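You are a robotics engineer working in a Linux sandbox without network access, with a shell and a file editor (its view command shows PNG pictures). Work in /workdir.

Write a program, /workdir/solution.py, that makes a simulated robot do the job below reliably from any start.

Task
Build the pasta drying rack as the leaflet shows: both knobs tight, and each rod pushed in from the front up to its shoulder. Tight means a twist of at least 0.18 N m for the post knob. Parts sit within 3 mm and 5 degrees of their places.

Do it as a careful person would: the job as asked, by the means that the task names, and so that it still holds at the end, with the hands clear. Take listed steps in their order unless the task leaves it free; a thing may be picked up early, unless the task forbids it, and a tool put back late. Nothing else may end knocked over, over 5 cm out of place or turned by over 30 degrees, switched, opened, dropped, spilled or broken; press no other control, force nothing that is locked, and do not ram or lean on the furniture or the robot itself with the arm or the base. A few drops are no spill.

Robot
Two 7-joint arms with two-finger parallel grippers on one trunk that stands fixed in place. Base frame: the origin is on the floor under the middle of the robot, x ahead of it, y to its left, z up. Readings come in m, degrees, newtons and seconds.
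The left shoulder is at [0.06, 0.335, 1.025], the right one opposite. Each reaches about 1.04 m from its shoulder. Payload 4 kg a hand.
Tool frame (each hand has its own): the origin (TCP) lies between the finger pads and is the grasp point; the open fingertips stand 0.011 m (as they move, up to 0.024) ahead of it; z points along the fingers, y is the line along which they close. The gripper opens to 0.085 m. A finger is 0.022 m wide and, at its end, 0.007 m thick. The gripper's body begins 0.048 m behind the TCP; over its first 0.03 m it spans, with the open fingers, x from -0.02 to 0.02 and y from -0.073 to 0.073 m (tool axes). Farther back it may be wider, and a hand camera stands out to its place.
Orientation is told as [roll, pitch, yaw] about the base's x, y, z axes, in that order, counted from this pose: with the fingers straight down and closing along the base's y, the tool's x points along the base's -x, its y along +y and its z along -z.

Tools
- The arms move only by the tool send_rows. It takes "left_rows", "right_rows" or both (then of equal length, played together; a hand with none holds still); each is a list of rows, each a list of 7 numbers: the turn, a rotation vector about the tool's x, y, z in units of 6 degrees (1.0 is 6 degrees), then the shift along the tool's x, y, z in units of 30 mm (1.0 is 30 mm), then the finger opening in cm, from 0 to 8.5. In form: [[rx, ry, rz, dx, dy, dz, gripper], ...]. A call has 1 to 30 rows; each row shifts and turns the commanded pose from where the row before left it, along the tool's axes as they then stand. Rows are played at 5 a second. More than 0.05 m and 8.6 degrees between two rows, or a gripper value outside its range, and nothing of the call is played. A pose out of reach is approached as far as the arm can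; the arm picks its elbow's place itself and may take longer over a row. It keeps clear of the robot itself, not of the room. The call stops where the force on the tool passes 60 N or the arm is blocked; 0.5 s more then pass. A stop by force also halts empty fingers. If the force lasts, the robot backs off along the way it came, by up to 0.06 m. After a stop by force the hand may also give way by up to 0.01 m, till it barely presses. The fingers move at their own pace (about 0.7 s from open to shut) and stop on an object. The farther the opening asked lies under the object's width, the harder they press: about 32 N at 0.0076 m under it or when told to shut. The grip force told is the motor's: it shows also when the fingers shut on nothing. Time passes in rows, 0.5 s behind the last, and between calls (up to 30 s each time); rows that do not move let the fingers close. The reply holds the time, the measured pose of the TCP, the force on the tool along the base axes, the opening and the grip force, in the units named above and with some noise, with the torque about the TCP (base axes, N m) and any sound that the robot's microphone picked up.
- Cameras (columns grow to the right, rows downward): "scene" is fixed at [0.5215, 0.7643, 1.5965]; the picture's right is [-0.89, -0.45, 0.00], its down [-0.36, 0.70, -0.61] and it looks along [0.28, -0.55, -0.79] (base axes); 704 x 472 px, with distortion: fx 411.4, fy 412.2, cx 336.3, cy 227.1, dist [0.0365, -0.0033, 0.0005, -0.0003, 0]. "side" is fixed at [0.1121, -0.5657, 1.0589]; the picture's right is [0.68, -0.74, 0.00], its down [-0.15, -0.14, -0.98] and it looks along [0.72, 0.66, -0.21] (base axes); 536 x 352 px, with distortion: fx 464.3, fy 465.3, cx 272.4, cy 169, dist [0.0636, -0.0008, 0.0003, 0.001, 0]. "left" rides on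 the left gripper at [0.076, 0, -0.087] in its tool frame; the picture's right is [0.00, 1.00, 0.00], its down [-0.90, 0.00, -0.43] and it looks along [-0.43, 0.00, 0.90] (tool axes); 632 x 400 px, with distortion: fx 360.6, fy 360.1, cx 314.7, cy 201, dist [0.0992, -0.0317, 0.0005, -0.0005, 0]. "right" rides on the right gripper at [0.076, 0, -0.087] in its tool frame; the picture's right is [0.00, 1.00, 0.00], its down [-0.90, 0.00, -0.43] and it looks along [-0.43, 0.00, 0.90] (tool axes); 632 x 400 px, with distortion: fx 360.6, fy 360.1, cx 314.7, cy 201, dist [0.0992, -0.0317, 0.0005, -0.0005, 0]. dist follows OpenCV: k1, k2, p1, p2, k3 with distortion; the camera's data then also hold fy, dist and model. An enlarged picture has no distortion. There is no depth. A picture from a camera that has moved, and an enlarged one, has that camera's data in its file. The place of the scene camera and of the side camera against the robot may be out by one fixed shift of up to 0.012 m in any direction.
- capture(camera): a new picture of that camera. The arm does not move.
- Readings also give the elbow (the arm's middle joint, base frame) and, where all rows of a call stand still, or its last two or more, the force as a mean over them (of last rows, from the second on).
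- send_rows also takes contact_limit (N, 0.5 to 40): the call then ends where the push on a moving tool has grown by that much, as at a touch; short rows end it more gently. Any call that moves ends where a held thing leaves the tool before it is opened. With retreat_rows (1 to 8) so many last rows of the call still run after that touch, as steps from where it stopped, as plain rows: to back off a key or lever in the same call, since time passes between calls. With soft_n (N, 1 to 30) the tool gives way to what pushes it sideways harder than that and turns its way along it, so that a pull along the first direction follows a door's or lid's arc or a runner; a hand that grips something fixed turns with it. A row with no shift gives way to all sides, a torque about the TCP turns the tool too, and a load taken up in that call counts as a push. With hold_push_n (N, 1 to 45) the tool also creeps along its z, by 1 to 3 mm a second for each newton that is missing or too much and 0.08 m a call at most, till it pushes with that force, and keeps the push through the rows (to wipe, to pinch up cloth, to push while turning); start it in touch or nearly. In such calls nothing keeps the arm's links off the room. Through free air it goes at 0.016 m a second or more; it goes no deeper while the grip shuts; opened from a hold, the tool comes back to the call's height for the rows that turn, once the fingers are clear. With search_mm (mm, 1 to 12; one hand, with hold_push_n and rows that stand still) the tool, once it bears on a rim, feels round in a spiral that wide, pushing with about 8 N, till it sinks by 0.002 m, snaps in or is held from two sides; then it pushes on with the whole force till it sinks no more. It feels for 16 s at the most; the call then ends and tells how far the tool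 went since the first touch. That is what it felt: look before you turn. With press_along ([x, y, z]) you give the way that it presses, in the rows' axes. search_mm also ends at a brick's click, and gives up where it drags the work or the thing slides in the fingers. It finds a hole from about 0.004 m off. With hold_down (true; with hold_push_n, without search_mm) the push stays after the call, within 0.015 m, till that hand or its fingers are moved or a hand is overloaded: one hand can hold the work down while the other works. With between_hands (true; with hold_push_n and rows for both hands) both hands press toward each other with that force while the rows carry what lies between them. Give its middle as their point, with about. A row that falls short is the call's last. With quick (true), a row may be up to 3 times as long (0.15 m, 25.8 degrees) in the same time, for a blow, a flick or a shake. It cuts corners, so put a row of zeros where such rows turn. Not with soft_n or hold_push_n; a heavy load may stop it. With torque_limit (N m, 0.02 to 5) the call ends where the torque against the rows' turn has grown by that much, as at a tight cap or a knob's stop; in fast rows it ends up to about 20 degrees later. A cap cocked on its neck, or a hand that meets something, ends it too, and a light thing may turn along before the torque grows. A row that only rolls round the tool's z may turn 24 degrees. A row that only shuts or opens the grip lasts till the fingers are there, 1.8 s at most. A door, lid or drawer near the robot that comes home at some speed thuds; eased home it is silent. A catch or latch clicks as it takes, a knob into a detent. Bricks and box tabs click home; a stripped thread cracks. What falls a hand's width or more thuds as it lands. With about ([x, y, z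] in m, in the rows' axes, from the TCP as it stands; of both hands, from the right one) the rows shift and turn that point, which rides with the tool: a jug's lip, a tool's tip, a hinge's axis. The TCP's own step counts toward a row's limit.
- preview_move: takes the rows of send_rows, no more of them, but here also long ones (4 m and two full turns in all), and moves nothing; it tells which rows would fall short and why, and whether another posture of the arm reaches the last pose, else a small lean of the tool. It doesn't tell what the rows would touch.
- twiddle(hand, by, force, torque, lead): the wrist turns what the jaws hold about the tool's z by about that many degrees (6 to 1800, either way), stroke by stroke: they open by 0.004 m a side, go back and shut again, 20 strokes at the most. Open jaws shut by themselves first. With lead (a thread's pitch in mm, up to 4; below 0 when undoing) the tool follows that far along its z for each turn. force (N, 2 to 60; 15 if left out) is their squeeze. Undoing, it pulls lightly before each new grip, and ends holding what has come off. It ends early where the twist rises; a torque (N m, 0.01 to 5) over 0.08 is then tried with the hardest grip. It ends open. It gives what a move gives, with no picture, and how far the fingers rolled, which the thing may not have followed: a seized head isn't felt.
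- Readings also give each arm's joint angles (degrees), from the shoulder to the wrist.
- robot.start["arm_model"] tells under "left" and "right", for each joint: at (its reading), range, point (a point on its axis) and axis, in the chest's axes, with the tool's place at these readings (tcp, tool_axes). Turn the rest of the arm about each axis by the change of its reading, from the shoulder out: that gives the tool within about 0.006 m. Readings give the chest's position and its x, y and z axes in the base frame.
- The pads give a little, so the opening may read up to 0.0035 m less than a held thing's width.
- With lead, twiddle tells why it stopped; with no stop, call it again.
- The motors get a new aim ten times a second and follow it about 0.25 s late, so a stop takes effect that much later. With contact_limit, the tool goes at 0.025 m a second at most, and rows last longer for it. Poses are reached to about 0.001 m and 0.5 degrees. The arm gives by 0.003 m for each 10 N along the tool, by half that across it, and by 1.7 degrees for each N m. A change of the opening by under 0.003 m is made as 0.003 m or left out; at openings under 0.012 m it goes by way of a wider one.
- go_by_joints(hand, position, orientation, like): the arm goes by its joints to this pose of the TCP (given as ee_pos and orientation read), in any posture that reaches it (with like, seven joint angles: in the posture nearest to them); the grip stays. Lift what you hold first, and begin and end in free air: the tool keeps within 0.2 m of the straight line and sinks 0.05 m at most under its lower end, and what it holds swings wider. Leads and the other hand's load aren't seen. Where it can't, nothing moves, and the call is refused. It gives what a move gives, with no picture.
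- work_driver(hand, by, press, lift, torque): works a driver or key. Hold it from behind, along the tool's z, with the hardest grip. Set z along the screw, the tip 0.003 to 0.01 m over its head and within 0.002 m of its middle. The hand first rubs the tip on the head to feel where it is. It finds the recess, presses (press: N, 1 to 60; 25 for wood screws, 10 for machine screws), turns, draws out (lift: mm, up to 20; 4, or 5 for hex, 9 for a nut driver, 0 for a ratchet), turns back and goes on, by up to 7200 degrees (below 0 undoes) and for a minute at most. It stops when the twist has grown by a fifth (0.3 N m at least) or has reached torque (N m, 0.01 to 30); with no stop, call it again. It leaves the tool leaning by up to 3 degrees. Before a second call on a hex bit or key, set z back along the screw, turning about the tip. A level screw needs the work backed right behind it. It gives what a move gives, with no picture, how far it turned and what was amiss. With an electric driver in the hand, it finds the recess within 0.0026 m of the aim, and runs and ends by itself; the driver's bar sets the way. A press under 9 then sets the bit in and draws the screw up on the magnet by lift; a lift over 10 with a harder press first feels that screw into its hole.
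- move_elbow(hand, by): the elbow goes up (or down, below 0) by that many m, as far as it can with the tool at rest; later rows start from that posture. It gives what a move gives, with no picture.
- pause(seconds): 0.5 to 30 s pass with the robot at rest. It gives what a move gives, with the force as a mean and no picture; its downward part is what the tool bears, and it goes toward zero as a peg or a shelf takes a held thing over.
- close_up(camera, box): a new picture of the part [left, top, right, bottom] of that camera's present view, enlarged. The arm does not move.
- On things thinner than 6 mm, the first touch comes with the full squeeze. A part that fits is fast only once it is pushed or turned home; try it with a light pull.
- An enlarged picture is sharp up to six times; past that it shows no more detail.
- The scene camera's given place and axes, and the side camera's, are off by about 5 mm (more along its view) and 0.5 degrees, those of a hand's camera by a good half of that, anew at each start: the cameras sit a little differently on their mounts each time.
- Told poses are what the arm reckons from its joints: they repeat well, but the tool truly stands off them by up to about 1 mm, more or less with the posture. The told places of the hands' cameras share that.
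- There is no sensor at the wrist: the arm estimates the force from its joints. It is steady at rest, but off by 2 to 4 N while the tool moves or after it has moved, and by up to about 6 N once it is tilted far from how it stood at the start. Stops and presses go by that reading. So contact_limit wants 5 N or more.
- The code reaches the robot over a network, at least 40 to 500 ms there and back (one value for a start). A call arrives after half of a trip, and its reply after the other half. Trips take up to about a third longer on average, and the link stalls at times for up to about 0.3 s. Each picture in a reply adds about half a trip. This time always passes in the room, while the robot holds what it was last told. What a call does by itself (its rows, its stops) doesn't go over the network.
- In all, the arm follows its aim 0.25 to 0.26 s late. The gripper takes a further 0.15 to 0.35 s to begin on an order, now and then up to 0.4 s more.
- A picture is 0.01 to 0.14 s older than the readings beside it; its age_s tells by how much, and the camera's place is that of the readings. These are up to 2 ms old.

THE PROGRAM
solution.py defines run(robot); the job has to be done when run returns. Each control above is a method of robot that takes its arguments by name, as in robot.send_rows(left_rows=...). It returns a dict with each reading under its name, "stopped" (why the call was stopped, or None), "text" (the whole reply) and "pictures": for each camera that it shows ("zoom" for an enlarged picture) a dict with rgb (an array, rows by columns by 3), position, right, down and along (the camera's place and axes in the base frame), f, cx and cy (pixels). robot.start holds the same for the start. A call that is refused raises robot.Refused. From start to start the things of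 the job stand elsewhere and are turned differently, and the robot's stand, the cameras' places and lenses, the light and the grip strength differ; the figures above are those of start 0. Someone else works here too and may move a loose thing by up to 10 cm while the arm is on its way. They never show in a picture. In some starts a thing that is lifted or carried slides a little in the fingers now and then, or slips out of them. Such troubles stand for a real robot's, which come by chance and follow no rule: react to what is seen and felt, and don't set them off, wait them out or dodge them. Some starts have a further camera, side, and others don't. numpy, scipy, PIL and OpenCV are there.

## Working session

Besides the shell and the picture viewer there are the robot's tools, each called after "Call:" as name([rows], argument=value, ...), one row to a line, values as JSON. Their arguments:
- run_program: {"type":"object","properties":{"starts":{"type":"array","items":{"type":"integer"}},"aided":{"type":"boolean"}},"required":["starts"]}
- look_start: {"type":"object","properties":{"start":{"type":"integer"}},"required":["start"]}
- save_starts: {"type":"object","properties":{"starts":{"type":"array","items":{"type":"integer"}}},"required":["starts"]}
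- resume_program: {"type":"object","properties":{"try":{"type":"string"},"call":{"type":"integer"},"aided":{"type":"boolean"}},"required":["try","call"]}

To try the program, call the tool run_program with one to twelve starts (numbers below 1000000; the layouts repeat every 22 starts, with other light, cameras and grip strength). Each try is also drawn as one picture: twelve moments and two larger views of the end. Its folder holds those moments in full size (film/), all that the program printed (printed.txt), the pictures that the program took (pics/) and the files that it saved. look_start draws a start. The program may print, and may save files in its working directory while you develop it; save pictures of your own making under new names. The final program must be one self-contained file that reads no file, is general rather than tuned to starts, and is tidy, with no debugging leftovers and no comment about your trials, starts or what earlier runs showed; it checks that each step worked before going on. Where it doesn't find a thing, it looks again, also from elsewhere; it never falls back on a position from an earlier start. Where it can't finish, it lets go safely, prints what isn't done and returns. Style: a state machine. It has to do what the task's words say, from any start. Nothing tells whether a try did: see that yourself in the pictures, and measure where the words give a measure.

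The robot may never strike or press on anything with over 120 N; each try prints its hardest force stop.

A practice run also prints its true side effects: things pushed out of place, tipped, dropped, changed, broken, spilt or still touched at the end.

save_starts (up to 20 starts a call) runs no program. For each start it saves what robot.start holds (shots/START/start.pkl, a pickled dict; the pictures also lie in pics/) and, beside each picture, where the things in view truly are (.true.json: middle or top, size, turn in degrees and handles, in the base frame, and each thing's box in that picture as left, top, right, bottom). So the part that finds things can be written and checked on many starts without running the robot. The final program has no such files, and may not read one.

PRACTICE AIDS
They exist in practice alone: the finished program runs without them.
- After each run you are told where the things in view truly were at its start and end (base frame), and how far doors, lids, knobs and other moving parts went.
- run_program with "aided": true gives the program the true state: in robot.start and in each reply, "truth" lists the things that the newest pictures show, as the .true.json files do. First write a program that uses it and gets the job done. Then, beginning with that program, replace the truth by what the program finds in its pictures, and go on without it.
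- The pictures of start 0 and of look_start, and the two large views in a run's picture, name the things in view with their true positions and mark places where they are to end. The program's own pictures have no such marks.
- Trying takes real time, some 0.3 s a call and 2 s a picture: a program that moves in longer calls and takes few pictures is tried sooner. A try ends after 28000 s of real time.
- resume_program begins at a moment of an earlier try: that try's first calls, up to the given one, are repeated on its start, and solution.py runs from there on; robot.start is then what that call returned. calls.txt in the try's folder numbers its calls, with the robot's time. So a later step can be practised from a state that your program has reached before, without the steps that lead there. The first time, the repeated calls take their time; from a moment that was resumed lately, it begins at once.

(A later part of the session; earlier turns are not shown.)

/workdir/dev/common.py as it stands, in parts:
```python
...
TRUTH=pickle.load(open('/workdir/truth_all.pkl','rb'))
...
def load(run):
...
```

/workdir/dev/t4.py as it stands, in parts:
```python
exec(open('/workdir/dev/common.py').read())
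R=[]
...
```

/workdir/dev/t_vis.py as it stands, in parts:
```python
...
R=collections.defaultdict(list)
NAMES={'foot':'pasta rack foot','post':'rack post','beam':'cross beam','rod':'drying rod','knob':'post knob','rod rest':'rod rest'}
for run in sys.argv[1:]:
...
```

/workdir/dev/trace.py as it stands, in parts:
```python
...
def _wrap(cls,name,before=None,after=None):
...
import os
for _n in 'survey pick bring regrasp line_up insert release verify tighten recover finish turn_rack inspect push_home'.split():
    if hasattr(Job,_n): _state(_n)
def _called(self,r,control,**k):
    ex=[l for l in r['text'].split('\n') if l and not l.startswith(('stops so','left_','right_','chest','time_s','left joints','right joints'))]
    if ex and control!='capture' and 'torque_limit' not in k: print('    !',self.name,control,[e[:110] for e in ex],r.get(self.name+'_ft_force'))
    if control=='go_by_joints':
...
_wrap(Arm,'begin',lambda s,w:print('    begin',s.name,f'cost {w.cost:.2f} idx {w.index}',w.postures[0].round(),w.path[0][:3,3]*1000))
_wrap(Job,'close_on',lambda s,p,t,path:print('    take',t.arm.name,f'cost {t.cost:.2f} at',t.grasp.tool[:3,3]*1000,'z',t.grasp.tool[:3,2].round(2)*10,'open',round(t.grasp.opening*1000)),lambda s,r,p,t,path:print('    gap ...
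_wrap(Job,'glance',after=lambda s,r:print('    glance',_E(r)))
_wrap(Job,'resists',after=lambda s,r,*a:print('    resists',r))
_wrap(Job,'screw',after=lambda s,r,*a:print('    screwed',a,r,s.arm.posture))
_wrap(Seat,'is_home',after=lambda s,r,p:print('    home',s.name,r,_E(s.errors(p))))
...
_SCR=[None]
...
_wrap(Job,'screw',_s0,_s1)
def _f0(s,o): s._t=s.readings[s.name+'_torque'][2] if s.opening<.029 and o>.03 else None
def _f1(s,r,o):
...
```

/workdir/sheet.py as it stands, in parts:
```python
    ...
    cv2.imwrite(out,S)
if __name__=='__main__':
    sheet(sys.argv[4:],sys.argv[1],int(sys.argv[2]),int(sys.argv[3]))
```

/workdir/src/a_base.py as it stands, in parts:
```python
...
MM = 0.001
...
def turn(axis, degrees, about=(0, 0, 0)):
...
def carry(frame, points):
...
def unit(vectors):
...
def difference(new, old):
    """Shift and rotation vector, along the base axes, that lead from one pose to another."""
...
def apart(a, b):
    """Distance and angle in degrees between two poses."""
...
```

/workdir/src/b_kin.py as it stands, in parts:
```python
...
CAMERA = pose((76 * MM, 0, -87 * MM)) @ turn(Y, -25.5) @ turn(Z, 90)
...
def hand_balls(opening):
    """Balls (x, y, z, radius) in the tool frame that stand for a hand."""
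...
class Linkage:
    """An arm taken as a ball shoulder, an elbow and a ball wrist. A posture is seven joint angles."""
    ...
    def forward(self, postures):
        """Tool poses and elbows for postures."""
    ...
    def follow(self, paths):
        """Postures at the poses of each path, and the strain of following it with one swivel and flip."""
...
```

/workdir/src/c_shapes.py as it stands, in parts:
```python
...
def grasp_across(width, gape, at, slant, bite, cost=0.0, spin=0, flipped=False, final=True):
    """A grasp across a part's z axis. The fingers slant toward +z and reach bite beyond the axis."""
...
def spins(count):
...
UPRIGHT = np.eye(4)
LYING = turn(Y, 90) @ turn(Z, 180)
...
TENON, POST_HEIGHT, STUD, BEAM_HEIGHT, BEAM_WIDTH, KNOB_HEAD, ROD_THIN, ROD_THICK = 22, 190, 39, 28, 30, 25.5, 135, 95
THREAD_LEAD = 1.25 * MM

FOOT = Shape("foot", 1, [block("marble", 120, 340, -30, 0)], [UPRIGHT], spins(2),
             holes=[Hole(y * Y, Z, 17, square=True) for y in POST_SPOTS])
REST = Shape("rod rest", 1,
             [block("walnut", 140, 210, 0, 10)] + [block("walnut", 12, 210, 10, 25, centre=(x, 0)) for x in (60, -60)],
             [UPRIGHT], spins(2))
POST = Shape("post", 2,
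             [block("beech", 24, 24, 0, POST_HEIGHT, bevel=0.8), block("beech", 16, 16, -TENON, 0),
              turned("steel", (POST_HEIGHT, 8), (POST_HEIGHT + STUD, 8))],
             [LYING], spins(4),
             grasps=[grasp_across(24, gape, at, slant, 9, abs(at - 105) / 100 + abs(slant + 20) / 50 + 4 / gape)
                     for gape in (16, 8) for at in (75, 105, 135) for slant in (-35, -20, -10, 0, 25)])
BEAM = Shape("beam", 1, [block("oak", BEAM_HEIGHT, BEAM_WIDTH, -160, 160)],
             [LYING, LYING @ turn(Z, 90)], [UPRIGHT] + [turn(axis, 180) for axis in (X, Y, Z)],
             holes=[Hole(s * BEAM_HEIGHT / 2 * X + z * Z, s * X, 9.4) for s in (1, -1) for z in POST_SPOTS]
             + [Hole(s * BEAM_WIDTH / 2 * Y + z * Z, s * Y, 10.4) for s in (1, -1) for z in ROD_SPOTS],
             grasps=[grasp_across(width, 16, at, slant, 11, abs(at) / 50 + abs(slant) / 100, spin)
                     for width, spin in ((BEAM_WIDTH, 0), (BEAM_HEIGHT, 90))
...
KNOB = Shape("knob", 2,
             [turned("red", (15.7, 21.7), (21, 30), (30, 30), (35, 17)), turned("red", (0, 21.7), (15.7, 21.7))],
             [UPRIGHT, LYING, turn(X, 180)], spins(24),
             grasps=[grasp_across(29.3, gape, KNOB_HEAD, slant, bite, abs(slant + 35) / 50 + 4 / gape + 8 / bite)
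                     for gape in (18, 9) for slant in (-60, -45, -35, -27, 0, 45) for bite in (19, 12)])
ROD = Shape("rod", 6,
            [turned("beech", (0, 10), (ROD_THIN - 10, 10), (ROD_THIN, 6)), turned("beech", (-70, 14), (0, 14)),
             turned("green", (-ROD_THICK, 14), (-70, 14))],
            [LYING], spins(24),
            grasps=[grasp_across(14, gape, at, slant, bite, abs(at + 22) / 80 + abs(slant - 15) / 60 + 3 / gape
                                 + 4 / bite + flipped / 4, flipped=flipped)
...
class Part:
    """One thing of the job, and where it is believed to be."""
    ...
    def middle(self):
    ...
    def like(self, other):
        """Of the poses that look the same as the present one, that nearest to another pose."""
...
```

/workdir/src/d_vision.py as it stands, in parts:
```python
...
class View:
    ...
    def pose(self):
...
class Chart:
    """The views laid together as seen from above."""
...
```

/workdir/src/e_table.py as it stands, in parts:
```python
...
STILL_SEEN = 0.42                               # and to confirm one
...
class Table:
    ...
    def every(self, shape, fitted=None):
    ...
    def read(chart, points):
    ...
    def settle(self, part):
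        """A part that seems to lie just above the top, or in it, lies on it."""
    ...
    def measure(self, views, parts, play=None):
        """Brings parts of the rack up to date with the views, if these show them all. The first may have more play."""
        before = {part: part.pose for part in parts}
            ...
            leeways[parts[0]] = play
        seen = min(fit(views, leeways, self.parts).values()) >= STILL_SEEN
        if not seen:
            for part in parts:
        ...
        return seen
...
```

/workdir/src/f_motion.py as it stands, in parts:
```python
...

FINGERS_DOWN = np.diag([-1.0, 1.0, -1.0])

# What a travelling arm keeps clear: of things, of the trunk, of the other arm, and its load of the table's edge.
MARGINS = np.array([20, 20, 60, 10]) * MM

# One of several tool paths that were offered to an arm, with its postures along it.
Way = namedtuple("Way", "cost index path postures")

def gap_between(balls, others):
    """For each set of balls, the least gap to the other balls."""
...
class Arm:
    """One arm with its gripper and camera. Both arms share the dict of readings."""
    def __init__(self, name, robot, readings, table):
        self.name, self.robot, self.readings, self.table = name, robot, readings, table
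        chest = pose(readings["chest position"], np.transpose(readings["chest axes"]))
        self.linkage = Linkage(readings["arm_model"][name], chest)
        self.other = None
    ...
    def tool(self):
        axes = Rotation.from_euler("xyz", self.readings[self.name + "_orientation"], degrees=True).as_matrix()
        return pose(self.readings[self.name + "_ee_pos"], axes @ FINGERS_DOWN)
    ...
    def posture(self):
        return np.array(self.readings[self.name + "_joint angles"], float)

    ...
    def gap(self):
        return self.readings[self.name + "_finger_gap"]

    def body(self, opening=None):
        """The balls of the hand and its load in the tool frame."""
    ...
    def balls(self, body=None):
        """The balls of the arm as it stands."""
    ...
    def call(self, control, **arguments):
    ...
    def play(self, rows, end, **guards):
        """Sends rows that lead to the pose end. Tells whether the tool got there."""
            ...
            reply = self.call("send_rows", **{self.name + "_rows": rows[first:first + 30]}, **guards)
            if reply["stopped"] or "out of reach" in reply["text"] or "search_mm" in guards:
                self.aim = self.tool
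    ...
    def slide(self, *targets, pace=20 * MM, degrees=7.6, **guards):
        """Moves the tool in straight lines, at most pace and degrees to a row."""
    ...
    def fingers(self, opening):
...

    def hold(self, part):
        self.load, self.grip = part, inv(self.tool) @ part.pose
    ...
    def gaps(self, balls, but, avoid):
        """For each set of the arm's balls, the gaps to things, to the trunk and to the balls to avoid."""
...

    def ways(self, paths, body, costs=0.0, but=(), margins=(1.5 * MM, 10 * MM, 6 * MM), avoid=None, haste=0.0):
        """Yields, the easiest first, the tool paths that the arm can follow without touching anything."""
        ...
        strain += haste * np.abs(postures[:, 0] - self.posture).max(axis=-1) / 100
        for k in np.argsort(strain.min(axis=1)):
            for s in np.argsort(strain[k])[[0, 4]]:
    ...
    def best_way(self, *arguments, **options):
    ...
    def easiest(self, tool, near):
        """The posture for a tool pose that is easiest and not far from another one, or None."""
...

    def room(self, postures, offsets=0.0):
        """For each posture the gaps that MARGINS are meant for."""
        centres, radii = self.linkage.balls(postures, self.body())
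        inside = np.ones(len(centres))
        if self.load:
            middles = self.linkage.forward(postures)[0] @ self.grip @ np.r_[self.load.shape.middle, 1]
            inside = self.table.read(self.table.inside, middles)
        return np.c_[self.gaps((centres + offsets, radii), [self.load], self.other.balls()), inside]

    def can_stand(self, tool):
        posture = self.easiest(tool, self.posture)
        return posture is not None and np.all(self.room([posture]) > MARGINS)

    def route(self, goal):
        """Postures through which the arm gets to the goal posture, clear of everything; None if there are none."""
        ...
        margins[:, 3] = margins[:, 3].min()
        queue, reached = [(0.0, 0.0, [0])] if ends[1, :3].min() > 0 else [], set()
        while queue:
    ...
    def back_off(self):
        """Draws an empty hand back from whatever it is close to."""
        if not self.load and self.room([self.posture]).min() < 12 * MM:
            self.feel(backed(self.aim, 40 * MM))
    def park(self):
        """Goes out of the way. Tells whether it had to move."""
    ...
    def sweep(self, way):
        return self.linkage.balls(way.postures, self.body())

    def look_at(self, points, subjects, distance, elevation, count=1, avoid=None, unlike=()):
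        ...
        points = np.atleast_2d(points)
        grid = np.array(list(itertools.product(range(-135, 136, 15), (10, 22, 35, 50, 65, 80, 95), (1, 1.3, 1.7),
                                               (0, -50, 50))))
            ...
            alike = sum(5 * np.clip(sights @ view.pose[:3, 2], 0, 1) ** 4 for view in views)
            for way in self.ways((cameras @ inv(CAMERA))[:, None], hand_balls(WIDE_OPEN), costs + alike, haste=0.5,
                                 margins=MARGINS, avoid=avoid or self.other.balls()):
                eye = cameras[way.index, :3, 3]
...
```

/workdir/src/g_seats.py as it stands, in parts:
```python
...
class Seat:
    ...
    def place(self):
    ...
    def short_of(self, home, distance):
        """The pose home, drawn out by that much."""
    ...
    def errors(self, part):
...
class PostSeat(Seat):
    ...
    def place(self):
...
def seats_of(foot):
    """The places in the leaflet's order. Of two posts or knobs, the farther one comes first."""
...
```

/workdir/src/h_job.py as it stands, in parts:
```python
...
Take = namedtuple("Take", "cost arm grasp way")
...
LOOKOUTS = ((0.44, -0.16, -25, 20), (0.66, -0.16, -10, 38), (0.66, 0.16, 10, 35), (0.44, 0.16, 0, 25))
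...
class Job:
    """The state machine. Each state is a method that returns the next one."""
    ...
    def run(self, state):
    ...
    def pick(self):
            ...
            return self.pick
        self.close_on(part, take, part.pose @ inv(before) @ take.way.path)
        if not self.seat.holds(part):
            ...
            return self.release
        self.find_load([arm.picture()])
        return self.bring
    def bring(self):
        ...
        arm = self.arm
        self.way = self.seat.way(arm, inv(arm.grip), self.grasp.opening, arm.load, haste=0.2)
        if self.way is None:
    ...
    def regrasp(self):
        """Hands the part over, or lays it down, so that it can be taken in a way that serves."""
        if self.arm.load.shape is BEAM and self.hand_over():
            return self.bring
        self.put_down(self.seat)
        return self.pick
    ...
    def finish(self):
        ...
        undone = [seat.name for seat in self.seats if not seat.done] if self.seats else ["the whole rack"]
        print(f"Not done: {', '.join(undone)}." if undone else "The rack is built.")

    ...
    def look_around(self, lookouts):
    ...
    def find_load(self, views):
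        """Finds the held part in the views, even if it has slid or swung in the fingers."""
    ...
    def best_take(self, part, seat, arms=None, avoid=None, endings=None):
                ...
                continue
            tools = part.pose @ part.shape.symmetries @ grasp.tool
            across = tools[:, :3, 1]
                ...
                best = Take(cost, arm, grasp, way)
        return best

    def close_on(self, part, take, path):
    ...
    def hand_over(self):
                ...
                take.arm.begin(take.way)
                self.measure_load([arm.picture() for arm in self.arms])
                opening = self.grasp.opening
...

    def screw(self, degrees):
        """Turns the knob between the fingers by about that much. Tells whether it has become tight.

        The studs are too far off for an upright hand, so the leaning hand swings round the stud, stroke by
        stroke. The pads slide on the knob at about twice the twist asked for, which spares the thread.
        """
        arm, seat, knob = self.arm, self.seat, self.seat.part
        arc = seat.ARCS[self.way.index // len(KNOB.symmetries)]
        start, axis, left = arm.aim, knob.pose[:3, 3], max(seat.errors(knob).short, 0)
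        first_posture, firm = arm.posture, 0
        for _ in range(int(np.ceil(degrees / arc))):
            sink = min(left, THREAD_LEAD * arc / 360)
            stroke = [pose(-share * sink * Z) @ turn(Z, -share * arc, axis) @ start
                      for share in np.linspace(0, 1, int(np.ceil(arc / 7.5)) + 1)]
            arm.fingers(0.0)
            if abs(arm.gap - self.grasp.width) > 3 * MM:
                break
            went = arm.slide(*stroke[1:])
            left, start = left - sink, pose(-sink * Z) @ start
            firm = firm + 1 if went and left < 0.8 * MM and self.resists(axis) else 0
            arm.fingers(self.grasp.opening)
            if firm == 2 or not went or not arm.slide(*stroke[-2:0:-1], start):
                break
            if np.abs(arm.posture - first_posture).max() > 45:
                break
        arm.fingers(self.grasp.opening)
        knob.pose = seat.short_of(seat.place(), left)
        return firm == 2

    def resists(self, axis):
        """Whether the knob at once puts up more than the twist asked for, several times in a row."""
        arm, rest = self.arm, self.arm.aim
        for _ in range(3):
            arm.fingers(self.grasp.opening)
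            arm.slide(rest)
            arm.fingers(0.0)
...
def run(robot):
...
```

```bash
cd /workdir && cat > dev/ed.py <<'E'
def sub(f,a,b,n=1):
    p='/workdir/src/'+f if '/' not in f else f;s=open(p).read()
    assert s.count(a)>=1,('missing',f,a[:60])
    assert s.count(a)==n,('count',s.count(a),f,a[:60])
    open(p,'w').write(s.replace(a,b))
def between(f,a,b,new):
    p='/workdir/src/'+f if '/' not in f else f;s=open(p).read();i=s.index(a);j=s.index(b,i+1) if b else len(s)
    open(p,'w').write(s[:i]+new+s[j:])
E
python3 - <<'E'
exec(open('/workdir/dev/ed.py').read())
f='f_motion.py'
between(f,'# What a travelling','\n# One of several','''STEEPEST = 0.07                                 # go_by_joints lets the fingers point no more upward than this

# What a travelling arm keeps clear of: things, the trunk, the other arm, the table's edge with a load, and tilting.
MARGINS = np.array([20, 20, 25, 10, 0]) * MM
''')
sub(f,'FINGERS_DOWN = np.diag([-1.0, 1.0, -1.0])\n\n','FINGERS_DOWN = np.diag([-1.0, 1.0, -1.0])\n')
between(f,'    def ways(','        for k in np.argsort(strain.min','''    def ways(self, paths, body, costs=0.0, but=(), margins=(1.5 * MM, 10 * MM, 6 * MM), avoid=None, near=None):
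        """Yields the tool paths that the arm can follow without touching anything, first those easy and near."""
        paths = np.asarray(paths)
        lowest = (paths[..., 2, :3] @ body[:, :3].T + paths[..., 2, 3:] - body[:, 3]).min(axis=-1)
        span = norm(paths[..., :3, 3] - self.linkage.lengths[2] * paths[..., :3, 2] - self.linkage.shoulder, axis=-1)
        hopeful = np.flatnonzero(np.all((lowest > self.table.height) & (paths[..., 2, 2] < STEEPEST)
                                        & (span < self.linkage.lengths[:2].sum()), axis=1))
        postures, strain = self.linkage.follow(paths[hopeful])
        strain += (costs + self.chance.uniform(0, self.whim, len(paths)))[hopeful, None]
        if near is not None:
            strain += np.abs(postures[:, 0] - near).max(axis=-1) / 250
''')
between(f,'    def room(','    def can_stand','''    def room(self, postures, offsets=0.0):
        """For each posture the gaps that MARGINS are meant for. A knob is to be carried about upright."""
        centres, radii = self.linkage.balls(postures, self.body())
        tools = self.linkage.forward(postures)[0]
        inside, upright = np.ones(len(tools)), STEEPEST - tools[:, 2, 2]
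        if self.load:
            inside = self.table.read(self.table.inside, tools @ self.grip @ np.r_[self.load.shape.middle, 1])
            if self.load.shape is KNOB:
                upright = np.minimum(upright, (tools @ self.grip)[:, 2, 2] - 0.25)
        return np.c_[self.gaps((centres + offsets, radii), [self.load], self.other.balls()), inside, upright]

''')
between(f,'    def route(','        queue, reached','''    def waypoints(self, start, goal):
        """Postures that a route may go through: above its ends and its middle, and some at random."""
        nodes = [self.easiest(self.parking, start)]
        for end in (start, goal, (start + goal) / 2):
            tool = self.linkage.forward(end)[0]
            nodes += [self.easiest(pose((ahead, 0, up)) @ tool, end)
                      for ahead in (0, -0.09, 0.06) for up in (0.06, 0.16, 0.3)]
            nodes += [end - (0, up, 0, 0, 0, 0, 0) for up in (10, 20, 32)]
        nodes += list(np.linspace(start, goal, 30) + self.chance.normal((0, -15, 0, 0, 0, 0, 0), 20, (30, 7)))
        return np.array([node for node in nodes if node is not None and np.isfinite(self.linkage.strain(node))])

    def route(self, goal):
        """Postures through which the arm gets to the goal posture, clear of everything; None if there are none."""
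        start = self.posture
        slack = (self.tool - self.linkage.forward(start)[0])[:3, 3]
        ends = np.r_[self.room([start], slack), self.room([goal])]
        nodes = np.vstack([start, goal, *self.waypoints(start, goal)])
        margins = np.tile(MARGINS, (len(nodes), 1))
        margins[:2] = np.minimum(MARGINS, ends - np.array([3, 3, 3, 40, 30]) * MM)
        margins[:, 3:] = margins[:, 3:].min(axis=0)
        nodes = nodes[np.r_[True, True, np.all(self.room(nodes) >= margins, axis=1)[2:]]]
''')
sub(f,'self.room([self.posture]).min() < 12','self.room([self.posture])[0, :3].min() < 12')
sub(f,'(10, 22, 35, 50, 65, 80, 95)','(14, 23, 35, 50, 65, 80, 95)')
sub(f,'''costs + alike, haste=0.5,
                                 margins=MARGINS, avoid=avoid or self.other.balls()):''','''costs + alike,
                                 margins=MARGINS, avoid=avoid or self.other.balls(), near=self.posture):''')
f='c_shapes.py'
sub(f,'[UPRIGHT, LYING, turn(X, 180)], spins(24)','[UPRIGHT, turn(X, 180), LYING], spins(24)')
sub(f,'''for slant in (-60, -45, -35, -27, 0, 45) for bite in (19, 12)])''','''for slant in (-60, -45, -35, -27, 0) for bite in (19, 12)]
             + [grasp_across(29.3, gape, KNOB_HEAD, slant, bite, 4 - slant / 50 + 4 / gape, final=False)
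                for gape in (18, 9) for slant, bite in ((80, 11.7), (60, 10.3))])''')
f='e_table.py'
sub(f,'''with the views, if these show them all. The first may have more play."""''','''if the views show the first, which may have more play, and another."""''')
sub(f,'''        seen = min(fit(views, leeways, self.parts).values()) >= STILL_SEEN
''','''        first, *others = fit(views, leeways, self.parts).values()
        seen = min(first, max(others)) >= STILL_SEEN
''')
f='h_job.py'
sub(f,'arm.load, haste=0.2)','arm.load, near=arm.posture)')
sub(f,'self.arm.load.shape is BEAM and self.hand_over()','self.arm.load.shape in (BEAM, KNOB) and self.hand_over()')
sub(f,'self.measure_load(','self.find_load(')
between(f,'            tools = part.pose @ part.shape.symmetries @ grasp.tool','        return best\n','''            if seat and (arm, k) not in endings:
                endings[arm, k] = seat.way(arm, grasp.tool, grasp.opening, part)
            ending = endings[arm, k] if seat else Way(0.0, None, None, [None])
            if ending is None or best and best.cost < grasp.cost + ending.cost:
                continue
            tools = part.pose @ part.shape.symmetries @ grasp.tool
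            across = tools[:, :3, 1]
            away = unit(Z - across[:, 2:] * across) if lying else -tools[:, :3, 2]
            paths = np.repeat(tools[:, None], 4, axis=1)
            paths[..., :3, 3] += np.array([75, 35, 15, 0])[:, None] * MM * away[:, None]
            way = arm.best_way(paths, hand_balls(grasp.opening), 4 * np.abs(across[:, 2]) * lying,
                               avoid=avoid, near=ending.postures[0])
            if way and (best is None or grasp.cost + way.cost + ending.cost < best.cost):
                best = Take(grasp.cost + way.cost + ending.cost, arm, grasp, way)
''')
between(f,'    def screw(','\n\ndef run','''    def screw(self, degrees):
        """Turns the knob between the fingers by about that much. Tells whether it has become tight.

        The studs are too far off for an upright hand, so the leaning hand swings round the stud, stroke by
        stroke. The pads slide on the knob at about twice the twist asked for, which spares the thread.
        """
        arm, seat, knob = self.arm, self.seat, self.seat.part
        arc = seat.ARCS[self.way.index // len(KNOB.symmetries)]
        start, axis, left = arm.aim, knob.pose[:3, 3], max(seat.errors(knob).short, 0)
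        first_posture, firm = arm.posture, 0
        for _ in range(int(np.ceil(degrees / arc))):
            sink = min(left, THREAD_LEAD * arc / 360)
            stroke = [pose(-share * sink * Z) @ turn(Z, -share * arc, axis) @ start
                      for share in np.linspace(0, 1, int(np.ceil(arc / 7.5)) + 1)]
            arm.fingers(0.0)
            if abs(arm.gap - self.grasp.width) > 3 * MM:
                break
            went = arm.slide(*stroke[1:])
            left, start = left - sink, pose(-sink * Z) @ start
            firm = firm + 1 if went and left < 9 * MM and self.twist_let_go(axis) > TIGHT else 0
            arm.fingers(self.grasp.opening)
            if firm == 4 or not went or not arm.slide(*stroke[-2:0:-1], start):
                break
            if np.abs(arm.posture - first_posture).max() > 45:
                break
        arm.fingers(self.grasp.opening)
        knob.pose = seat.short_of(seat.place(), left)
        return firm == 4

    def twist_let_go(self, axis):
        """Opens the fingers. Returns the twist that the hand is rid of by that."""
        held = self.arm.twist(axis)
        self.arm.fingers(self.grasp.opening)
        return held - self.arm.twist(axis)
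''')
sub('c_shapes.py','THREAD_LEAD = 1.25 * MM\n','THREAD_LEAD = 1.25 * MM\nTIGHT = 0.18 + 0.04                             # N m, with a margin for the reading\n')
sub('f_motion.py','''    def hold(self, part):''','''    def twist(self, point):
        """The torque on the resting tool about the vertical through a point."""
        reply = self.call("pause", seconds=1)
        lever = self.tool[:3, 3] - point
        return (reply[self.name + "_torque"] + np.cross(lever, reply[self.name + "_ft_force"]))[2]

    def hold(self, part):''')
t='/workdir/dev/trace.py'
sub(t,"_wrap(Job,'resists',after=lambda s,r,*a:print('    resists',r))\n","")
between(t,'def _f0(','_call0=','''_wrap(Job,'twist_let_go',after=lambda s,r,a:_SCR[0].append(f'{r*100:.0f}'))
''')
E
cat > dev/sim.py <<'E'
# kinematic dry run of the state machine with perfect vision
exec(open('/workdir/dev/common.py').read())
import builtins,types
BACK=[1.28,1.25,1.19,1.2,1.2,1.18,1.18,1.14,1.15,1.22,1.18,1.15,1.17,1.23,1.25,1.2,1.18,1.17,1.28,1.12,1.21,1.22]
class Fake:
    class Refused(Exception): pass
    def __init__(s,n):
        s.start=pickle.load(open(f'/workdir/shots/{n}/start.pkl','rb'));S=s.start
        s.K={h:Linkage(S['arm_model'][h],pose(S['chest position'],np.array(S['chest axes']).T)) for h in('left','right')}
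        s.q={h:np.array(S[h+'_joint angles']) for h in s.K};s.g={h:.085 for h in s.K};s.width={h:0 for h in s.K};s.t=0;s.calls=s.pics=0;s.job=None
        S.update(s.reply())
    def reply(s,text=''):
        r=dict(stopped=None,text=text,time_s=s.t);s.calls+=1
        for h in s.K:
            T=s.K[h].forward(s.q[h])[0]
            r.update({h+'_ee_pos':T[:3,3],h+'_orientation':Rotation.from_matrix(T[:3,:3]@FINGERS_DOWN).as_euler('xyz',degrees=True),h+'_joint angles':s.q[h],h+'_finger_gap':s.g[h],h+'_grasp_force':32,h+'_torque':[0,0,.4*(s.g[h]<.03 and s.job is not None and s.turned>2100)],h+'_ft_force':[0,0,0]})
        return r
    turned=0
    def pause(s,seconds): s.t+=seconds;return s.reply()
    def go_by_joints(s,hand,position,orientation,like):
        s.t+=np.abs(s.q[hand]-like).max()/20+1;s.q[hand]=np.array(like);return s.reply()
    def send_rows(s,**k):
        h='left' if 'left_rows' in k else 'right';K=s.K[h];q=s.q[h].copy();T=K.forward(q)[0];text='';Q=[]
        for r in k[h+'_rows']:
            T=T@pose(np.array(r[3:6])*.03,Rotation.from_rotvec(np.array(r[:3])*6,degrees=True).as_matrix());s.g[h]=max(r[6]/100,s.width[h]);s.t+=.2
            if abs(s.g[h]-.0293)<1e-5: s.turned+=norm(r[:3])*6
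            for _ in range(12):
                F=K.forward(q+np.r_[np.zeros((1,7)),np.eye(7)*.01])[0];e=difference(T,F[0])
                if norm(e)<1e-4: break
                J=np.c_[F[1:,:3,3]-F[0,:3,3],Rotation.from_matrix(F[1:,:3,:3]@F[0,:3,:3].T).as_rotvec()].T/np.radians(.01)
                d=np.degrees(J.T@np.linalg.solve(J@J.T+1e-4*np.eye(6),e));q=np.clip(q+d/max(1,np.abs(d).max()/10),*K.limits)
            else: text='out of reach'
            Q.append(q)
        if text: print('   OUT OF REACH',h,q.round())
        a=s.job.arms[h=='right'];c,ra=K.balls(np.array(Q),hand_balls(s.g[h])[-9:]);g=a.gaps((c,ra),[a.load],a.other.balls()).min(0)
        if g.min()<0: print('   HIT',h,g*1000,s.job.seat and s.job.seat.name)
        s.q[h]=q;s.t+=.8;return s.reply(text)
def truth_table(job,n):
    t=job.table;t.height=.74;G=Chart([]).grid;b=BACK[n];foot=None
    for o in TRUTH[n]:
        c,y=np.array(o['centre']),o['yaw'];N=o['name']
        sh,R={'pasta rack foot':(FOOT,turn(Z,y+90)),'rack post':(POST,turn(Z,y+90)@LYING),'cross beam':(BEAM,turn(Z,y)@LYING),'drying rod':(ROD,turn(Z,y+90)@LYING),'post knob':(KNOB,np.eye(4)),'rod rest':(REST,turn(Z,y+90))}.get(N,(None,None))
        if sh: t.parts.append(Part(sh,pose(c)@R@pose(-sh.middle)));t.settle(t.parts[-1])
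    fy=t.every(FOOT)[0].middle[1]
    t.inside=np.minimum(np.minimum(G[...,0]-(b-.76),b-G[...,0]),np.minimum(G[...,1]+.66-fy*.8,.75+fy*.8-G[...,1]))
    x0=max(b-.3,carry(t.every(FOOT)[0].pose,FOOT.corners)[:,0].max()+.01)
    t.room=ndimage.distance_transform_edt(~((G[...,0]>b)|(G[...,0]>x0)&(np.abs(G[...,1]-fy-.03)<.25)))*.003
def survey(self):
    truth_table(self,LAYOUT[0]);TWEAK[0](self)
    for a in self.arms: a.park()
    foot=self.table.every(FOOT)[0]
    foot.pose = foot.like(turn(Z, np.degrees(np.arctan2(foot.middle[1], foot.middle[0])) / 2));self.seats=seats_of(foot);return self.choose
LAYOUT=[0];TWEAK=[lambda j:0]
Job.survey=survey
def picture(self): self.robot.pics+=1;return types.SimpleNamespace(pose=self.tool@CAMERA)
Arm.picture=picture
def fit(views,leeways,others,mounts=False):
    j=J[0]
    for s in j.seats:
        if s.part in leeways and s.shape is not KNOB and s.part is not j.arm.load: s.part.pose=s.part.like(s.place())
    return {p:1. for p in leeways}
Job.find_load=lambda s,v:None
Job.take_stock=lambda s:s.look_around(LOOKOUTS)
J=[None];LOG=[]
def wrap(cls,name,pre):
    f=getattr(cls,name)
    def g(s,*a,**k): pre(s,*a,**k);return f(s,*a,**k)
    g.__name__=name;setattr(cls,name,g)
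def _co(s,p,t,path): t.arm.robot.width[t.arm.name]=t.grasp.width;t.arm.robot.turned=0;LOG.append(f'{p.shape.name[0]}{t.arm.name[0].upper()}{t.cost:.1f}')
wrap(Job,'close_on',_co)
def _sc(s,d): s.arm.robot.width[s.arm.name]=.0293;LOG.append(f'({s.seat.ARCS[s.way.index//24]})')
wrap(Job,'screw',_sc)
for n in('hand_over','put_down','turn_rack'):
    if hasattr(Job,n): wrap(Job,n,lambda s,*a,n=n:LOG.append(n))
def simulate(n):
    LAYOUT[0]=n;r=Fake(n);job=Job(r);r.job=J[0]=job;LOG.clear();t=time.time();Job.PATIENCE=7
    job.run(job.survey);print(f'== {n}: {r.t:.0f}s {r.calls} calls {r.pics} pics cpu {time.time()-t:.0f}',*LOG,flush=True);return job
_seen=set()
def print(*a,**k):
    key=(LAYOUT[0],str(a)[:60])
    if key not in _seen and 'is built' not in key[1]: builtins.print(*a,**k)
    _seen.add(key)
if __name__=='__main__':
    for n in sys.argv[1:]: simulate(int(n))
E
export OMP_NUM_THREADS=1 OPENBLAS_NUM_THREADS=1; (timeout 500 python3 dev/sim.py 6 2 0 > /tmp/s1.txt 2>&1 &  timeout 500 python3 dev/sim.py 4 5 20 > /tmp/s2.txt 2>&1; wait); cat /tmp/s1.txt /tmp/s2.txt | cut -c1-220
```

```text
/workdir/src/f_motion.py:76: UserWarning: Gimbal lock detected. Setting third angle to zero since it is not possible to uniquely determine all angles.
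  reply = getattr(self.robot, control)(**arguments)
== 6: 1328s 649 calls 159 pics cpu 55 pL1.4 pL2.3 bR3.8 kR3.3 (90) (90) (90) (90) kL3.4 (120) (120) (120) (120) rL1.1 rR1.1 rR1.1 rR1.1 rR1.1 rR1.1
   HIT right [ 59.57 381.91 -33.93] right knob
   HIT right [ 59.57 384.59 -33.93] right knob
   HIT right [ 59.57 381.91 -10.86] right knob
   HIT right [ 59.38 381.84 -33.46] right knob
   HIT right [ 59.38 384.52 -33.46] right knob
   HIT right [ 59.35 381.84 -10.4 ] right knob
   HIT right [ 59.19 381.77 -32.99] right knob
   HIT right [ 59.19 384.45 -32.99] right knob
   HIT right [ 59.14 381.77  -9.92] right knob
   HIT right [ 59.01 381.7  -32.51] right knob
   HIT right [ 59.01 384.38 -32.51] right knob
   HIT right [ 58.92 381.7   -9.45] right knob
   HIT right [ 58.82 381.62 -32.03] right knob
   HIT right [ 58.82 384.31 -32.03] right knob
   HIT right [ 58.7  381.62  -8.96] right knob
   HIT right [ 58.64 381.55 -31.54] right knob
   HIT right [ 58.64 384.24 -31.54] right knob
   HIT right [ 58.49 381.55  -8.48] right knob
   HIT right [ 58.46 381.48 -31.04] right knob
   HIT right [ 58.46 384.17 -31.04] right knob
   HIT right [ 58.28 381.48  -7.98] right knob
   HIT right [ 58.28 381.41 -30.54] right knob
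   HIT right [ 58.28 384.1  -30.54] right knob
   HIT right [ 58.06 381.41  -7.49] right knob
rod 2: the right arm finds no free way
rod 2: there is no spot to lay the rod down
== 2: 1446s 724 calls 163 pics cpu 28 pL1.2 pL1.2 put_down pL1.3 bL0.0 hand_over bR2.2 kR3.5 (90) (90) (90) (90) kL3.7 (90) (90) (90) (90) rL1.1 rL1.1 put_down rL1.1 rR1.1 rR1.1 rR1.5
   HIT right [ 59.48 525.25 -35.17] right knob
   HIT right [ 59.42 525.25 -36.87] right knob
   HIT right [ 59.42 526.01  -0.45] right knob
   HIT right [ 59.36 525.24 -38.6 ] right knob
   HIT right [ 59.36 526.    -2.03] right knob
   HIT right [ 59.31 525.23 -40.34] right knob
   HIT right [ 59.3  526.    -3.65] right knob
   HIT right [ 59.25 525.23 -42.11] right knob
   HIT right [ 59.25 525.99  -5.31] right knob
   HIT right [ 59.2  525.22 -43.9 ] right knob
   HIT right [ 59.2  525.98  -7.01] right knob
   HIT right [ 59.14 525.21 -45.74] right knob
   HIT right [ 59.14 525.98  -8.79] right knob
   HIT right [ 59.09 525.21 -47.62] right knob
   HIT right [ 59.09 525.97 -10.63] right knob
   HIT right [ 59.04 525.2  -49.55] right knob
   HIT right [ 59.03 525.96 -12.55] right knob
   HIT right [ 58.98 525.19 -51.52] right knob
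   HIT right [ 58.98 525.96 -14.56] right knob
   HIT right [ 58.93 525.18 -53.53] right knob
   HIT right [ 58.93 525.95 -16.64] right knob
   HIT right [ 58.88 525.18 -55.58] right knob
   HIT right [ 58.88 525.94 -18.81] right knob
   HIT right [ 58.83 525.17 -57.64] right knob
   HIT right [ 58.83 525.93 -21.06] right knob
   HIT right [ 58.78 525.16 -59.71] right knob
   HIT right [ 58.78 525.92 -23.38] right knob
   HIT right [ 58.73 525.15 -61.77] right knob
   HIT right [ 58.73 525.91 -25.77] right knob
   HIT right [ 58.68 525.14 -63.81] right knob
   HIT right [ 58.68 525.9  -28.21] right knob
   HIT right [ 58.63 525.13 -65.79] right knob
   HIT right [ 58.63 525.89 -30.68] right knob
   HIT right [ 58.59 525.12 -67.71] right knob
   HIT right [ 58.59 525.88 -33.19] right knob
== 0: 1538s 856 calls 161 pics cpu 17 pL1.4 pL2.1 bL0.5 hand_over bR1.9 kR5.5 (40) (40) (40) kL3.9 (90) (90) (90) (90) rR2.1 rR2.0 rR2.0 rR2.0 rR2.0 rL1.9 put_down rR2.2
== 4: 1378s 666 calls 159 pics cpu 74 pL1.1 pL1.3 bL1.0 kL3.9 (90) (90) (90) (90) kR3.2 (120) (120) (120) (120) rL1.5 rL1.5 rL1.5 rR1.7 rR1.8 rR1.9
/workdir/src/f_motion.py:76: UserWarning: Gimbal lock detected. Setting third angle to zero since it is not possible to uniquely determine all angles.
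  reply = getattr(self.robot, control)(**arguments)
== 5: 1350s 686 calls 157 pics cpu 22 pL1.8 pL1.6 bL0.9 kL4.4 (60) (60) (60) kL3.3 (120) (120) (120) (120) rR1.8 rR1.4 rR1.4 rR1.6 rR1.6 rR1.8
== 20: 1316s 693 calls 157 pics cpu 28 pL1.1 pL2.0 bL1.0 kL4.7 (60) (60) (60) kR3.1 (120) (120) (120) (120) rR1.2 rR1.2 rR1.3 rR1.2 rR1.4 rR1.4
```

```bash
cd /workdir
python3 - <<'E'
exec(open('/workdir/dev/ed.py').read())
sub('f_motion.py','''        return self.linkage.balls(way.postures, self.body())
''','''        """The room that the arm needs for a way, on which its elbow may wander."""
        centres, radii = self.linkage.balls(way.postures, self.body())
        radii[-5:] += np.linspace(80, 20, 5) * MM
        return centres, radii
''')
s='/workdir/dev/sim.py'
sub(s,"key=(LAYOUT[0],str(a)[:60])","key=(LAYOUT[0],str(a[:2])[:70]+str(a[-1])[:12]*('HIT' in a[0]))")
sub(s,"import builtins,types","import builtins,types,warnings;warnings.simplefilter('ignore',UserWarning)")
E
cat > simall.sh <<'E'
#!/bin/bash
cd /workdir; export OMP_NUM_THREADS=1 OPENBLAS_NUM_THREADS=1
printf '%s\n' "$@" | xargs -P2 -I{} sh -c 'timeout 250 python3 dev/sim.py {} > /tmp/sim_{}.txt 2>&1'
for n in "$@"; do cat /tmp/sim_$n.txt; done | sed -E 's/(\([0-9]+\)) \1( \1)*/\1/g' | cut -c1-200
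E
chmod +x simall.sh; ./simall.sh $(seq 0 21)
```

```text
== 0: 1489s 841 calls 161 pics cpu 16 pL1.4 pL2.1 bL0.5 hand_over bR1.9 kR5.5 (40) kL3.9 (90) rR2.1 rR2.0 rR2.0 rR2.0 rR2.0 rL1.9 put_down rR2.2
== 1: 1397s 745 calls 159 pics cpu 28 pL1.3 pL2.5 bL0.0 hand_over bR2.0 kR3.4 (90) kL4.5 (60) rR1.6 rR1.4 rR1.3 rR1.3 rR1.3 rR1.3
== 2: 1428s 715 calls 163 pics cpu 18 pL1.2 pL1.2 put_down pL1.3 bL0.0 hand_over bR2.2 kR3.5 (90) kL3.7 (90) rL1.1 rL1.1 rL1.1 rR1.1 rR1.1 rR1.5
beam: the right arm finds no free way
== 3: 1345s 687 calls 161 pics cpu 20 pL1.2 pL1.8 bL0.0 hand_over hand_over bR2.0 kR3.5 (90) kL3.5 (90) rR2.0 rR1.5 rR1.2 rR1.1 rR1.1 rR1.1
== 4: 1377s 665 calls 159 pics cpu 56 pL1.1 pL1.3 bL1.0 kL3.9 (90) kR3.2 (120) rL1.5 rL1.5 rL1.5 rR1.7 rR1.8 rR1.9
== 5: 1359s 688 calls 157 pics cpu 20 pL1.8 pL1.6 bL0.9 kL4.4 (60) kL3.3 (120) rR1.8 rR1.4 rR1.4 rR1.6 rR1.6 rR1.8
== 6: 1331s 651 calls 159 pics cpu 48 pL1.4 pL2.3 bR3.8 kR3.3 (90) kL3.4 (120) rL1.1 rR1.1 rR1.1 rR1.1 rR1.1 rR1.1
== 7: 1378s 664 calls 159 pics cpu 24 pL1.2 pL1.6 bL1.2 kR3.6 (90) kL3.3 (120) rL1.2 rL1.3 rL1.3 rL1.3 rL1.7 rL2.0
== 8: 1270s 605 calls 159 pics cpu 21 pL1.3 pL1.0 bR1.6 kR3.1 (120) kL3.3 (120) rR1.1 rR1.1 rR1.1 rR1.1 rR1.1 rR1.8
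beam: the right arm finds no free way
== 9: 1405s 722 calls 165 pics cpu 24 pL2.2 pL1.2 put_down pL1.3 bL0.0 hand_over hand_over hand_over bR1.9 kR3.4 (90) kL3.6 (90) rL1.2 rR1.3 rR1.3 rR1.2 rR1.2 rR2.5 put_down rL1.6
== 10: 1355s 668 calls 161 pics cpu 48 pL1.4 pL1.9 bL0.0 hand_over bR2.1 kR3.4 (90) kL3.3 (120) rL1.1 rR1.1 rR1.1 rR1.1 rR1.2 rR1.5
== 11: 1293s 644 calls 159 pics cpu 17 pL1.1 pL1.1 bL1.5 kR3.3 (90) kL3.4 (120) rR1.2 rR1.2 rR1.2 rR1.2 rR1.2 rR1.2
   HIT right [ 59.59 398.88 -10.67] right knob
== 12: 1310s 645 calls 159 pics cpu 22 pL1.3 pL1.2 bL1.1 kR3.5 (90) kL3.2 (120) rR1.0 rR1.0 rR1.0 rR1.1 rR1.1 rR1.5
   HIT right [ 59.55 454.58 -15.07] right knob
== 13: 1362s 711 calls 161 pics cpu 20 pL1.2 pL2.2 bL0.0 hand_over bR2.0 kR3.3 (90) kL4.0 (60) (90) rR1.4 rR1.4 rR1.2 rR1.2 rR1.2 rR1.2
== 14: 1439s 744 calls 159 pics cpu 18 pL1.8 pL1.3 bL0.2 hand_over bR1.7 kR4.2 (60) kL4.1 (90) rL1.7 rL1.7 rR1.6 rL1.7 rR1.7 rL1.7
   HIT right [ 59.57 373.37 -20.43] right knob
== 15: 1408s 709 calls 161 pics cpu 28 pL1.4 pL1.3 bR2.1 kR3.5 (90) kL3.7 (90) rL1.9 rR1.5 rR1.2 rR1.2 rR1.6 rL3.1 put_down rR1.7
== 16: 1421s 713 calls 163 pics cpu 16 pL1.6 pL1.2 put_down pL1.1 bL0.0 hand_over bR2.1 kL3.6 (90) kL3.7 (90) rL1.1 rL1.1 rL1.1 rL1.1 rR1.1 rR1.6
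== 17: 1403s 701 calls 159 pics cpu 16 pL1.4 pL1.3 bR4.2 kR3.3 (90) kL3.7 (90) rL1.0 rL1.1 rL1.1 rL1.2 rR1.1 rR2.3
beam: the right arm finds no free way
   HIT right [ 59.57 464.89 -26.02] right knob
== 18: 1419s 751 calls 159 pics cpu 14 pL1.9 pL2.6 bL0.3 hand_over bR1.6 kR4.1 (60) kL3.8 (90) rL1.2 rL1.2 rL1.2 rL1.3 rR1.3 rR1.3
== 19: 1348s 642 calls 159 pics cpu 28 pL1.2 pL2.2 bL3.4 kR3.4 (90) (120) kL3.2 (120) rL1.1 rL1.1 rL1.1 rR1.1 rR1.1 rR1.1
== 20: 1359s 704 calls 157 pics cpu 23 pL1.1 pL2.0 bL1.0 kL4.7 (60) kR3.1 (120) rR1.2 rR1.2 rR1.3 rR1.2 rR1.4 rR1.4
== 21: 1381s 738 calls 159 pics cpu 14 pL1.3 pL1.3 bL0.0 hand_over bR2.0 kL4.1 (60) kL3.6 (90) rL1.3 rL1.3 rR1.4 rR1.4 rR1.3 rR1.1
```

```bash
cd /workdir && cat > dev/t6.py <<'E'
__name__='x'
exec(open('dev/sim.py').read())
_r=Arm.route
def route(s,goal):
    r=_r(s,goal)
    if r is None: builtins.print('noroute',s.name,s.posture.round(),goal.round(),s.room([s.posture,goal])*1000,s.linkage.forward(goal)[0][:3,2:].T,s.other.tool[:3,2:].T)
    return r
Arm.route=route
_p=print
def print(*a,**k):
    if 'HIT' in a[0]:
        j=J[0];A=j.arm;builtins.print(a,[x.posture.round() for x in j.arms],j.way.postures[[1,-1]].round(),gap_between(A.sweep(j.way),A.other.balls())*1000,j.visits[j.seat,'tighten']);raise SystemExit
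    _p(*a,**k)
simulate(int(sys.argv[1]))
E
python3 dev/t6.py 18 & python3 dev/t6.py 9 > /tmp/a.txt; wait; cat /tmp/a.txt
```

```text
noroute right [  8.  67. -22.  98.  13. -70. -74.] [ 31.  71. -43.  52. -39. -69. -22.] [[ 43.64 382.27 348.27 229.    70.  ]
 [ 42.01 405.9  239.45 325.    70.  ]] [[ 1.   -0.03 -0.  ]
 [ 0.83  0.13  1.05]] [[ 0.26 -0.   -0.97]
 [ 0.5   0.47  1.11]]
beam: the right arm finds no free way
('   HIT', 'right', array([ 59.57, 464.89, -26.02]), 'right knob') [array([ 45.,  58., -12.,  89., -63., -86.,  35.]), array([  3.,  60., -36.,  43., -11.,  41.,  53.])] [[  3.  60. -34.  43. -13.  41.  54.]
 [ 24.  52. -37.  57.  84.  57. -79.]] [85.47 55.72 41.37 32.61 30.43 34.48 33.72 25.67 26.86 30.64] 0
noroute right [-21.  10.   0.  85.  -6.  71.  22.] [ 70.  63.   0. 121. -40. -93. -92.] [[ 351.28  303.77  483.08 1000.   1035.93]
 [  51.35   64.84   40.68 1000.     70.  ]] [[ 0.87  0.5  -0.  ]
 [ 0.45  0.15  0.9 ]] [[ 0.    0.   -1.  ]
 [ 0.55  0.15  0.92]]
beam: the right arm finds no free way
noroute right [-21.  10.   0.  85.  -6.  71.  22.] [ 70.  63.   0. 121. -40. -93. -92.] [[ 351.28  303.77  483.08 1000.   1035.93]
 [  51.35   64.84   40.68 1000.     70.  ]] [[ 0.87  0.5  -0.  ]
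 [ 0.45  0.15  0.9 ]] [[ 0.    0.   -1.  ]
 [ 0.55  0.15  0.92]]
noroute left [ -7.  55. -24. 116.  38. -72.   9.] [  77.   79.   41.   42. -128.  -84.   20.] [[  24.54  332.87   77.84 1000.     26.38]
 [ 127.8   232.62   61.45 1000.     19.85]] [[ 0.83  0.56  0.05]
 [ 0.6  -0.11  1.  ]] [[ 0.25  0.66 -0.71]
 [ 0.74 -0.03  1.04]]
noroute right [ 52.  69. -21.  64. -51. -78.  98.] [-21.  10.   0.  85.  -6.  71.  22.] [[  75.    244.61   62.82 1000.     19.85]
 [ 361.23  303.77  517.04 1000.   1035.93]] [[ 0.26 -0.   -0.97]
 [ 0.5  -0.48  1.11]] [[ 0.39  0.31 -0.87]
 [ 0.75  0.24  1.06]]
noroute left [-19.  39.  -0. 123.  68. -73. -16.] [  76.   72.   32.   61.   56.   90. -124.] [[  31.36  283.74   28.19 1000.    235.05]
 [ 114.94  230.21   30.96 1000.     26.38]] [[ 0.71  0.71  0.04]
 [ 0.56 -0.01  0.99]] [[ 0.39  0.43 -0.81]
 [ 0.57  0.14  0.99]]
noroute left [-19.  39.  -0. 123.  68. -73. -16.] [  64.   74.   21.   56. -114.  -94.    6.] [[  31.36  283.74   28.19 1000.    235.05]
 [  70.57  303.54   40.72 1000.     19.85]] [[0.65 0.76 0.05]
 [0.62 0.03 0.97]] [[ 0.39  0.43 -0.81]
 [ 0.57  0.14  0.99]]
noroute left [-19.  39.  -0. 123.  68. -73. -16.] [ 74.  70.  21.  66.  67.  90. -83.] [[  31.36  283.74   28.19 1000.    235.05]
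 [ 121.03  215.94   34.34 1000.     19.85]] [[ 0.76  0.65  0.05]
 [ 0.57 -0.01  0.98]] [[ 0.39  0.43 -0.81]
 [ 0.57  0.14  0.99]]
== 9: 1405s 722 calls 165 pics cpu 21 pL2.2 pL1.2 put_down pL1.3 bL0.0 hand_over hand_over hand_over bR1.9 kR3.4 (90) (90) (90) (90) kL3.6 (90) (90) (90) (90) rL1.2 rR1.3 rR1.3 rR1.2 rR1.2 rR2.5 put_down rL1.6
```

```bash
cd /workdir && sed -i '/^out=\[\]/,$d' dev/t5.py && cat >> dev/t5.py <<'E'
out=[]
for r in recs:
    k=r['K'];T,E=k.forward(np.linspace(r['a'],r['b'],30));t=np.degrees(np.arccos(-T[:,2,2]));W=T[:,2,3]-k.lengths[2]*T[:,2,2]
    lo=min(T[[0,-1],2,3].min(),W[0])
    if t.max()>94.5 and r['g'].min()>0 and (t.max()>t[0]+2 or not r['ok']): out.append((round(t[0]),round(t[-1]),round(t.max()),r['ok'],round(lo-W.min(),3),T[[0,-1],2,3],round(r['g'].min(),3),round(apart(T[0],T[-1])[1]),round(r['ga'],3)))
for o in sorted(out,key=lambda o:o[0]): print(*o)
E
python3 dev/t5.py | tail -n +3
```

```text
15 106 106 False 0.083 [1.11 0.97] 0.543 120 0.085
15 97 97 False 0.036 [1.11 0.99] 0.583 97 0.085
65 106 106 False 0.083 [1.03 0.94] 0.048 40 0.085
73 110 110 True -0.029 [1.06 1.19] 0.03 44 0.085
80 114 114 False 0.012 [1.12 1.23] 0.067 41 0.085
80 128 128 True -0.028 [1.12 1.33] 0.087 68 0.085
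80 97 97 False 0.036 [1.   0.96] 0.064 52 0.085
81 97 98 False 0.036 [1.05 1.03] 0.092 57 0.085
84 93 98 True 0.019 [1.33 1.31] 0.097 36 0.085
90 80 99 True -0.05 [1.41 1.36] 0.155 36 0.085
92 97 97 True 0.036 [1.07 0.96] 0.063 30 0.085
93 97 101 False 0.022 [0.98 0.99] 0.028 66 0.085
93 107 107 False 0.042 [1.04 1.07] 0.036 59 0.085
93 106 107 False 0.083 [1.04 0.97] 0.034 46 0.085
93 110 110 True 0.0 [1.04 1.2 ] 0.043 55 0.085
93 101 101 True 0.0 [0.98 1.07] 0.06 40 0.085
93 100 100 True 0.0 [0.98 1.06] 0.038 39 0.085
93 98 98 True 0.0 [0.98 1.04] 0.034 40 0.085
93 97 98 False 0.017 [0.98 0.98] 0.054 57 0.085
93 96 96 True 0.0 [0.98 1.05] 0.044 31 0.085
93 94 100 True 0.012 [1.   0.99] 0.08 30 0.085
94 98 99 True 0.0 [0.98 1.14] 0.034 41 0.085
94 98 98 True 0.0 [0.98 1.04] 0.038 40 0.085
94 97 97 True 0.037 [1.15 1.06] 0.073 34 0.085
94 106 106 True 0.018 [0.98 1.03] 0.088 32 0.085
94 97 97 True 0.0 [0.99 1.05] 0.063 37 0.085
97 106 106 True 0.0 [0.98 1.13] 0.021 80 0.085
```

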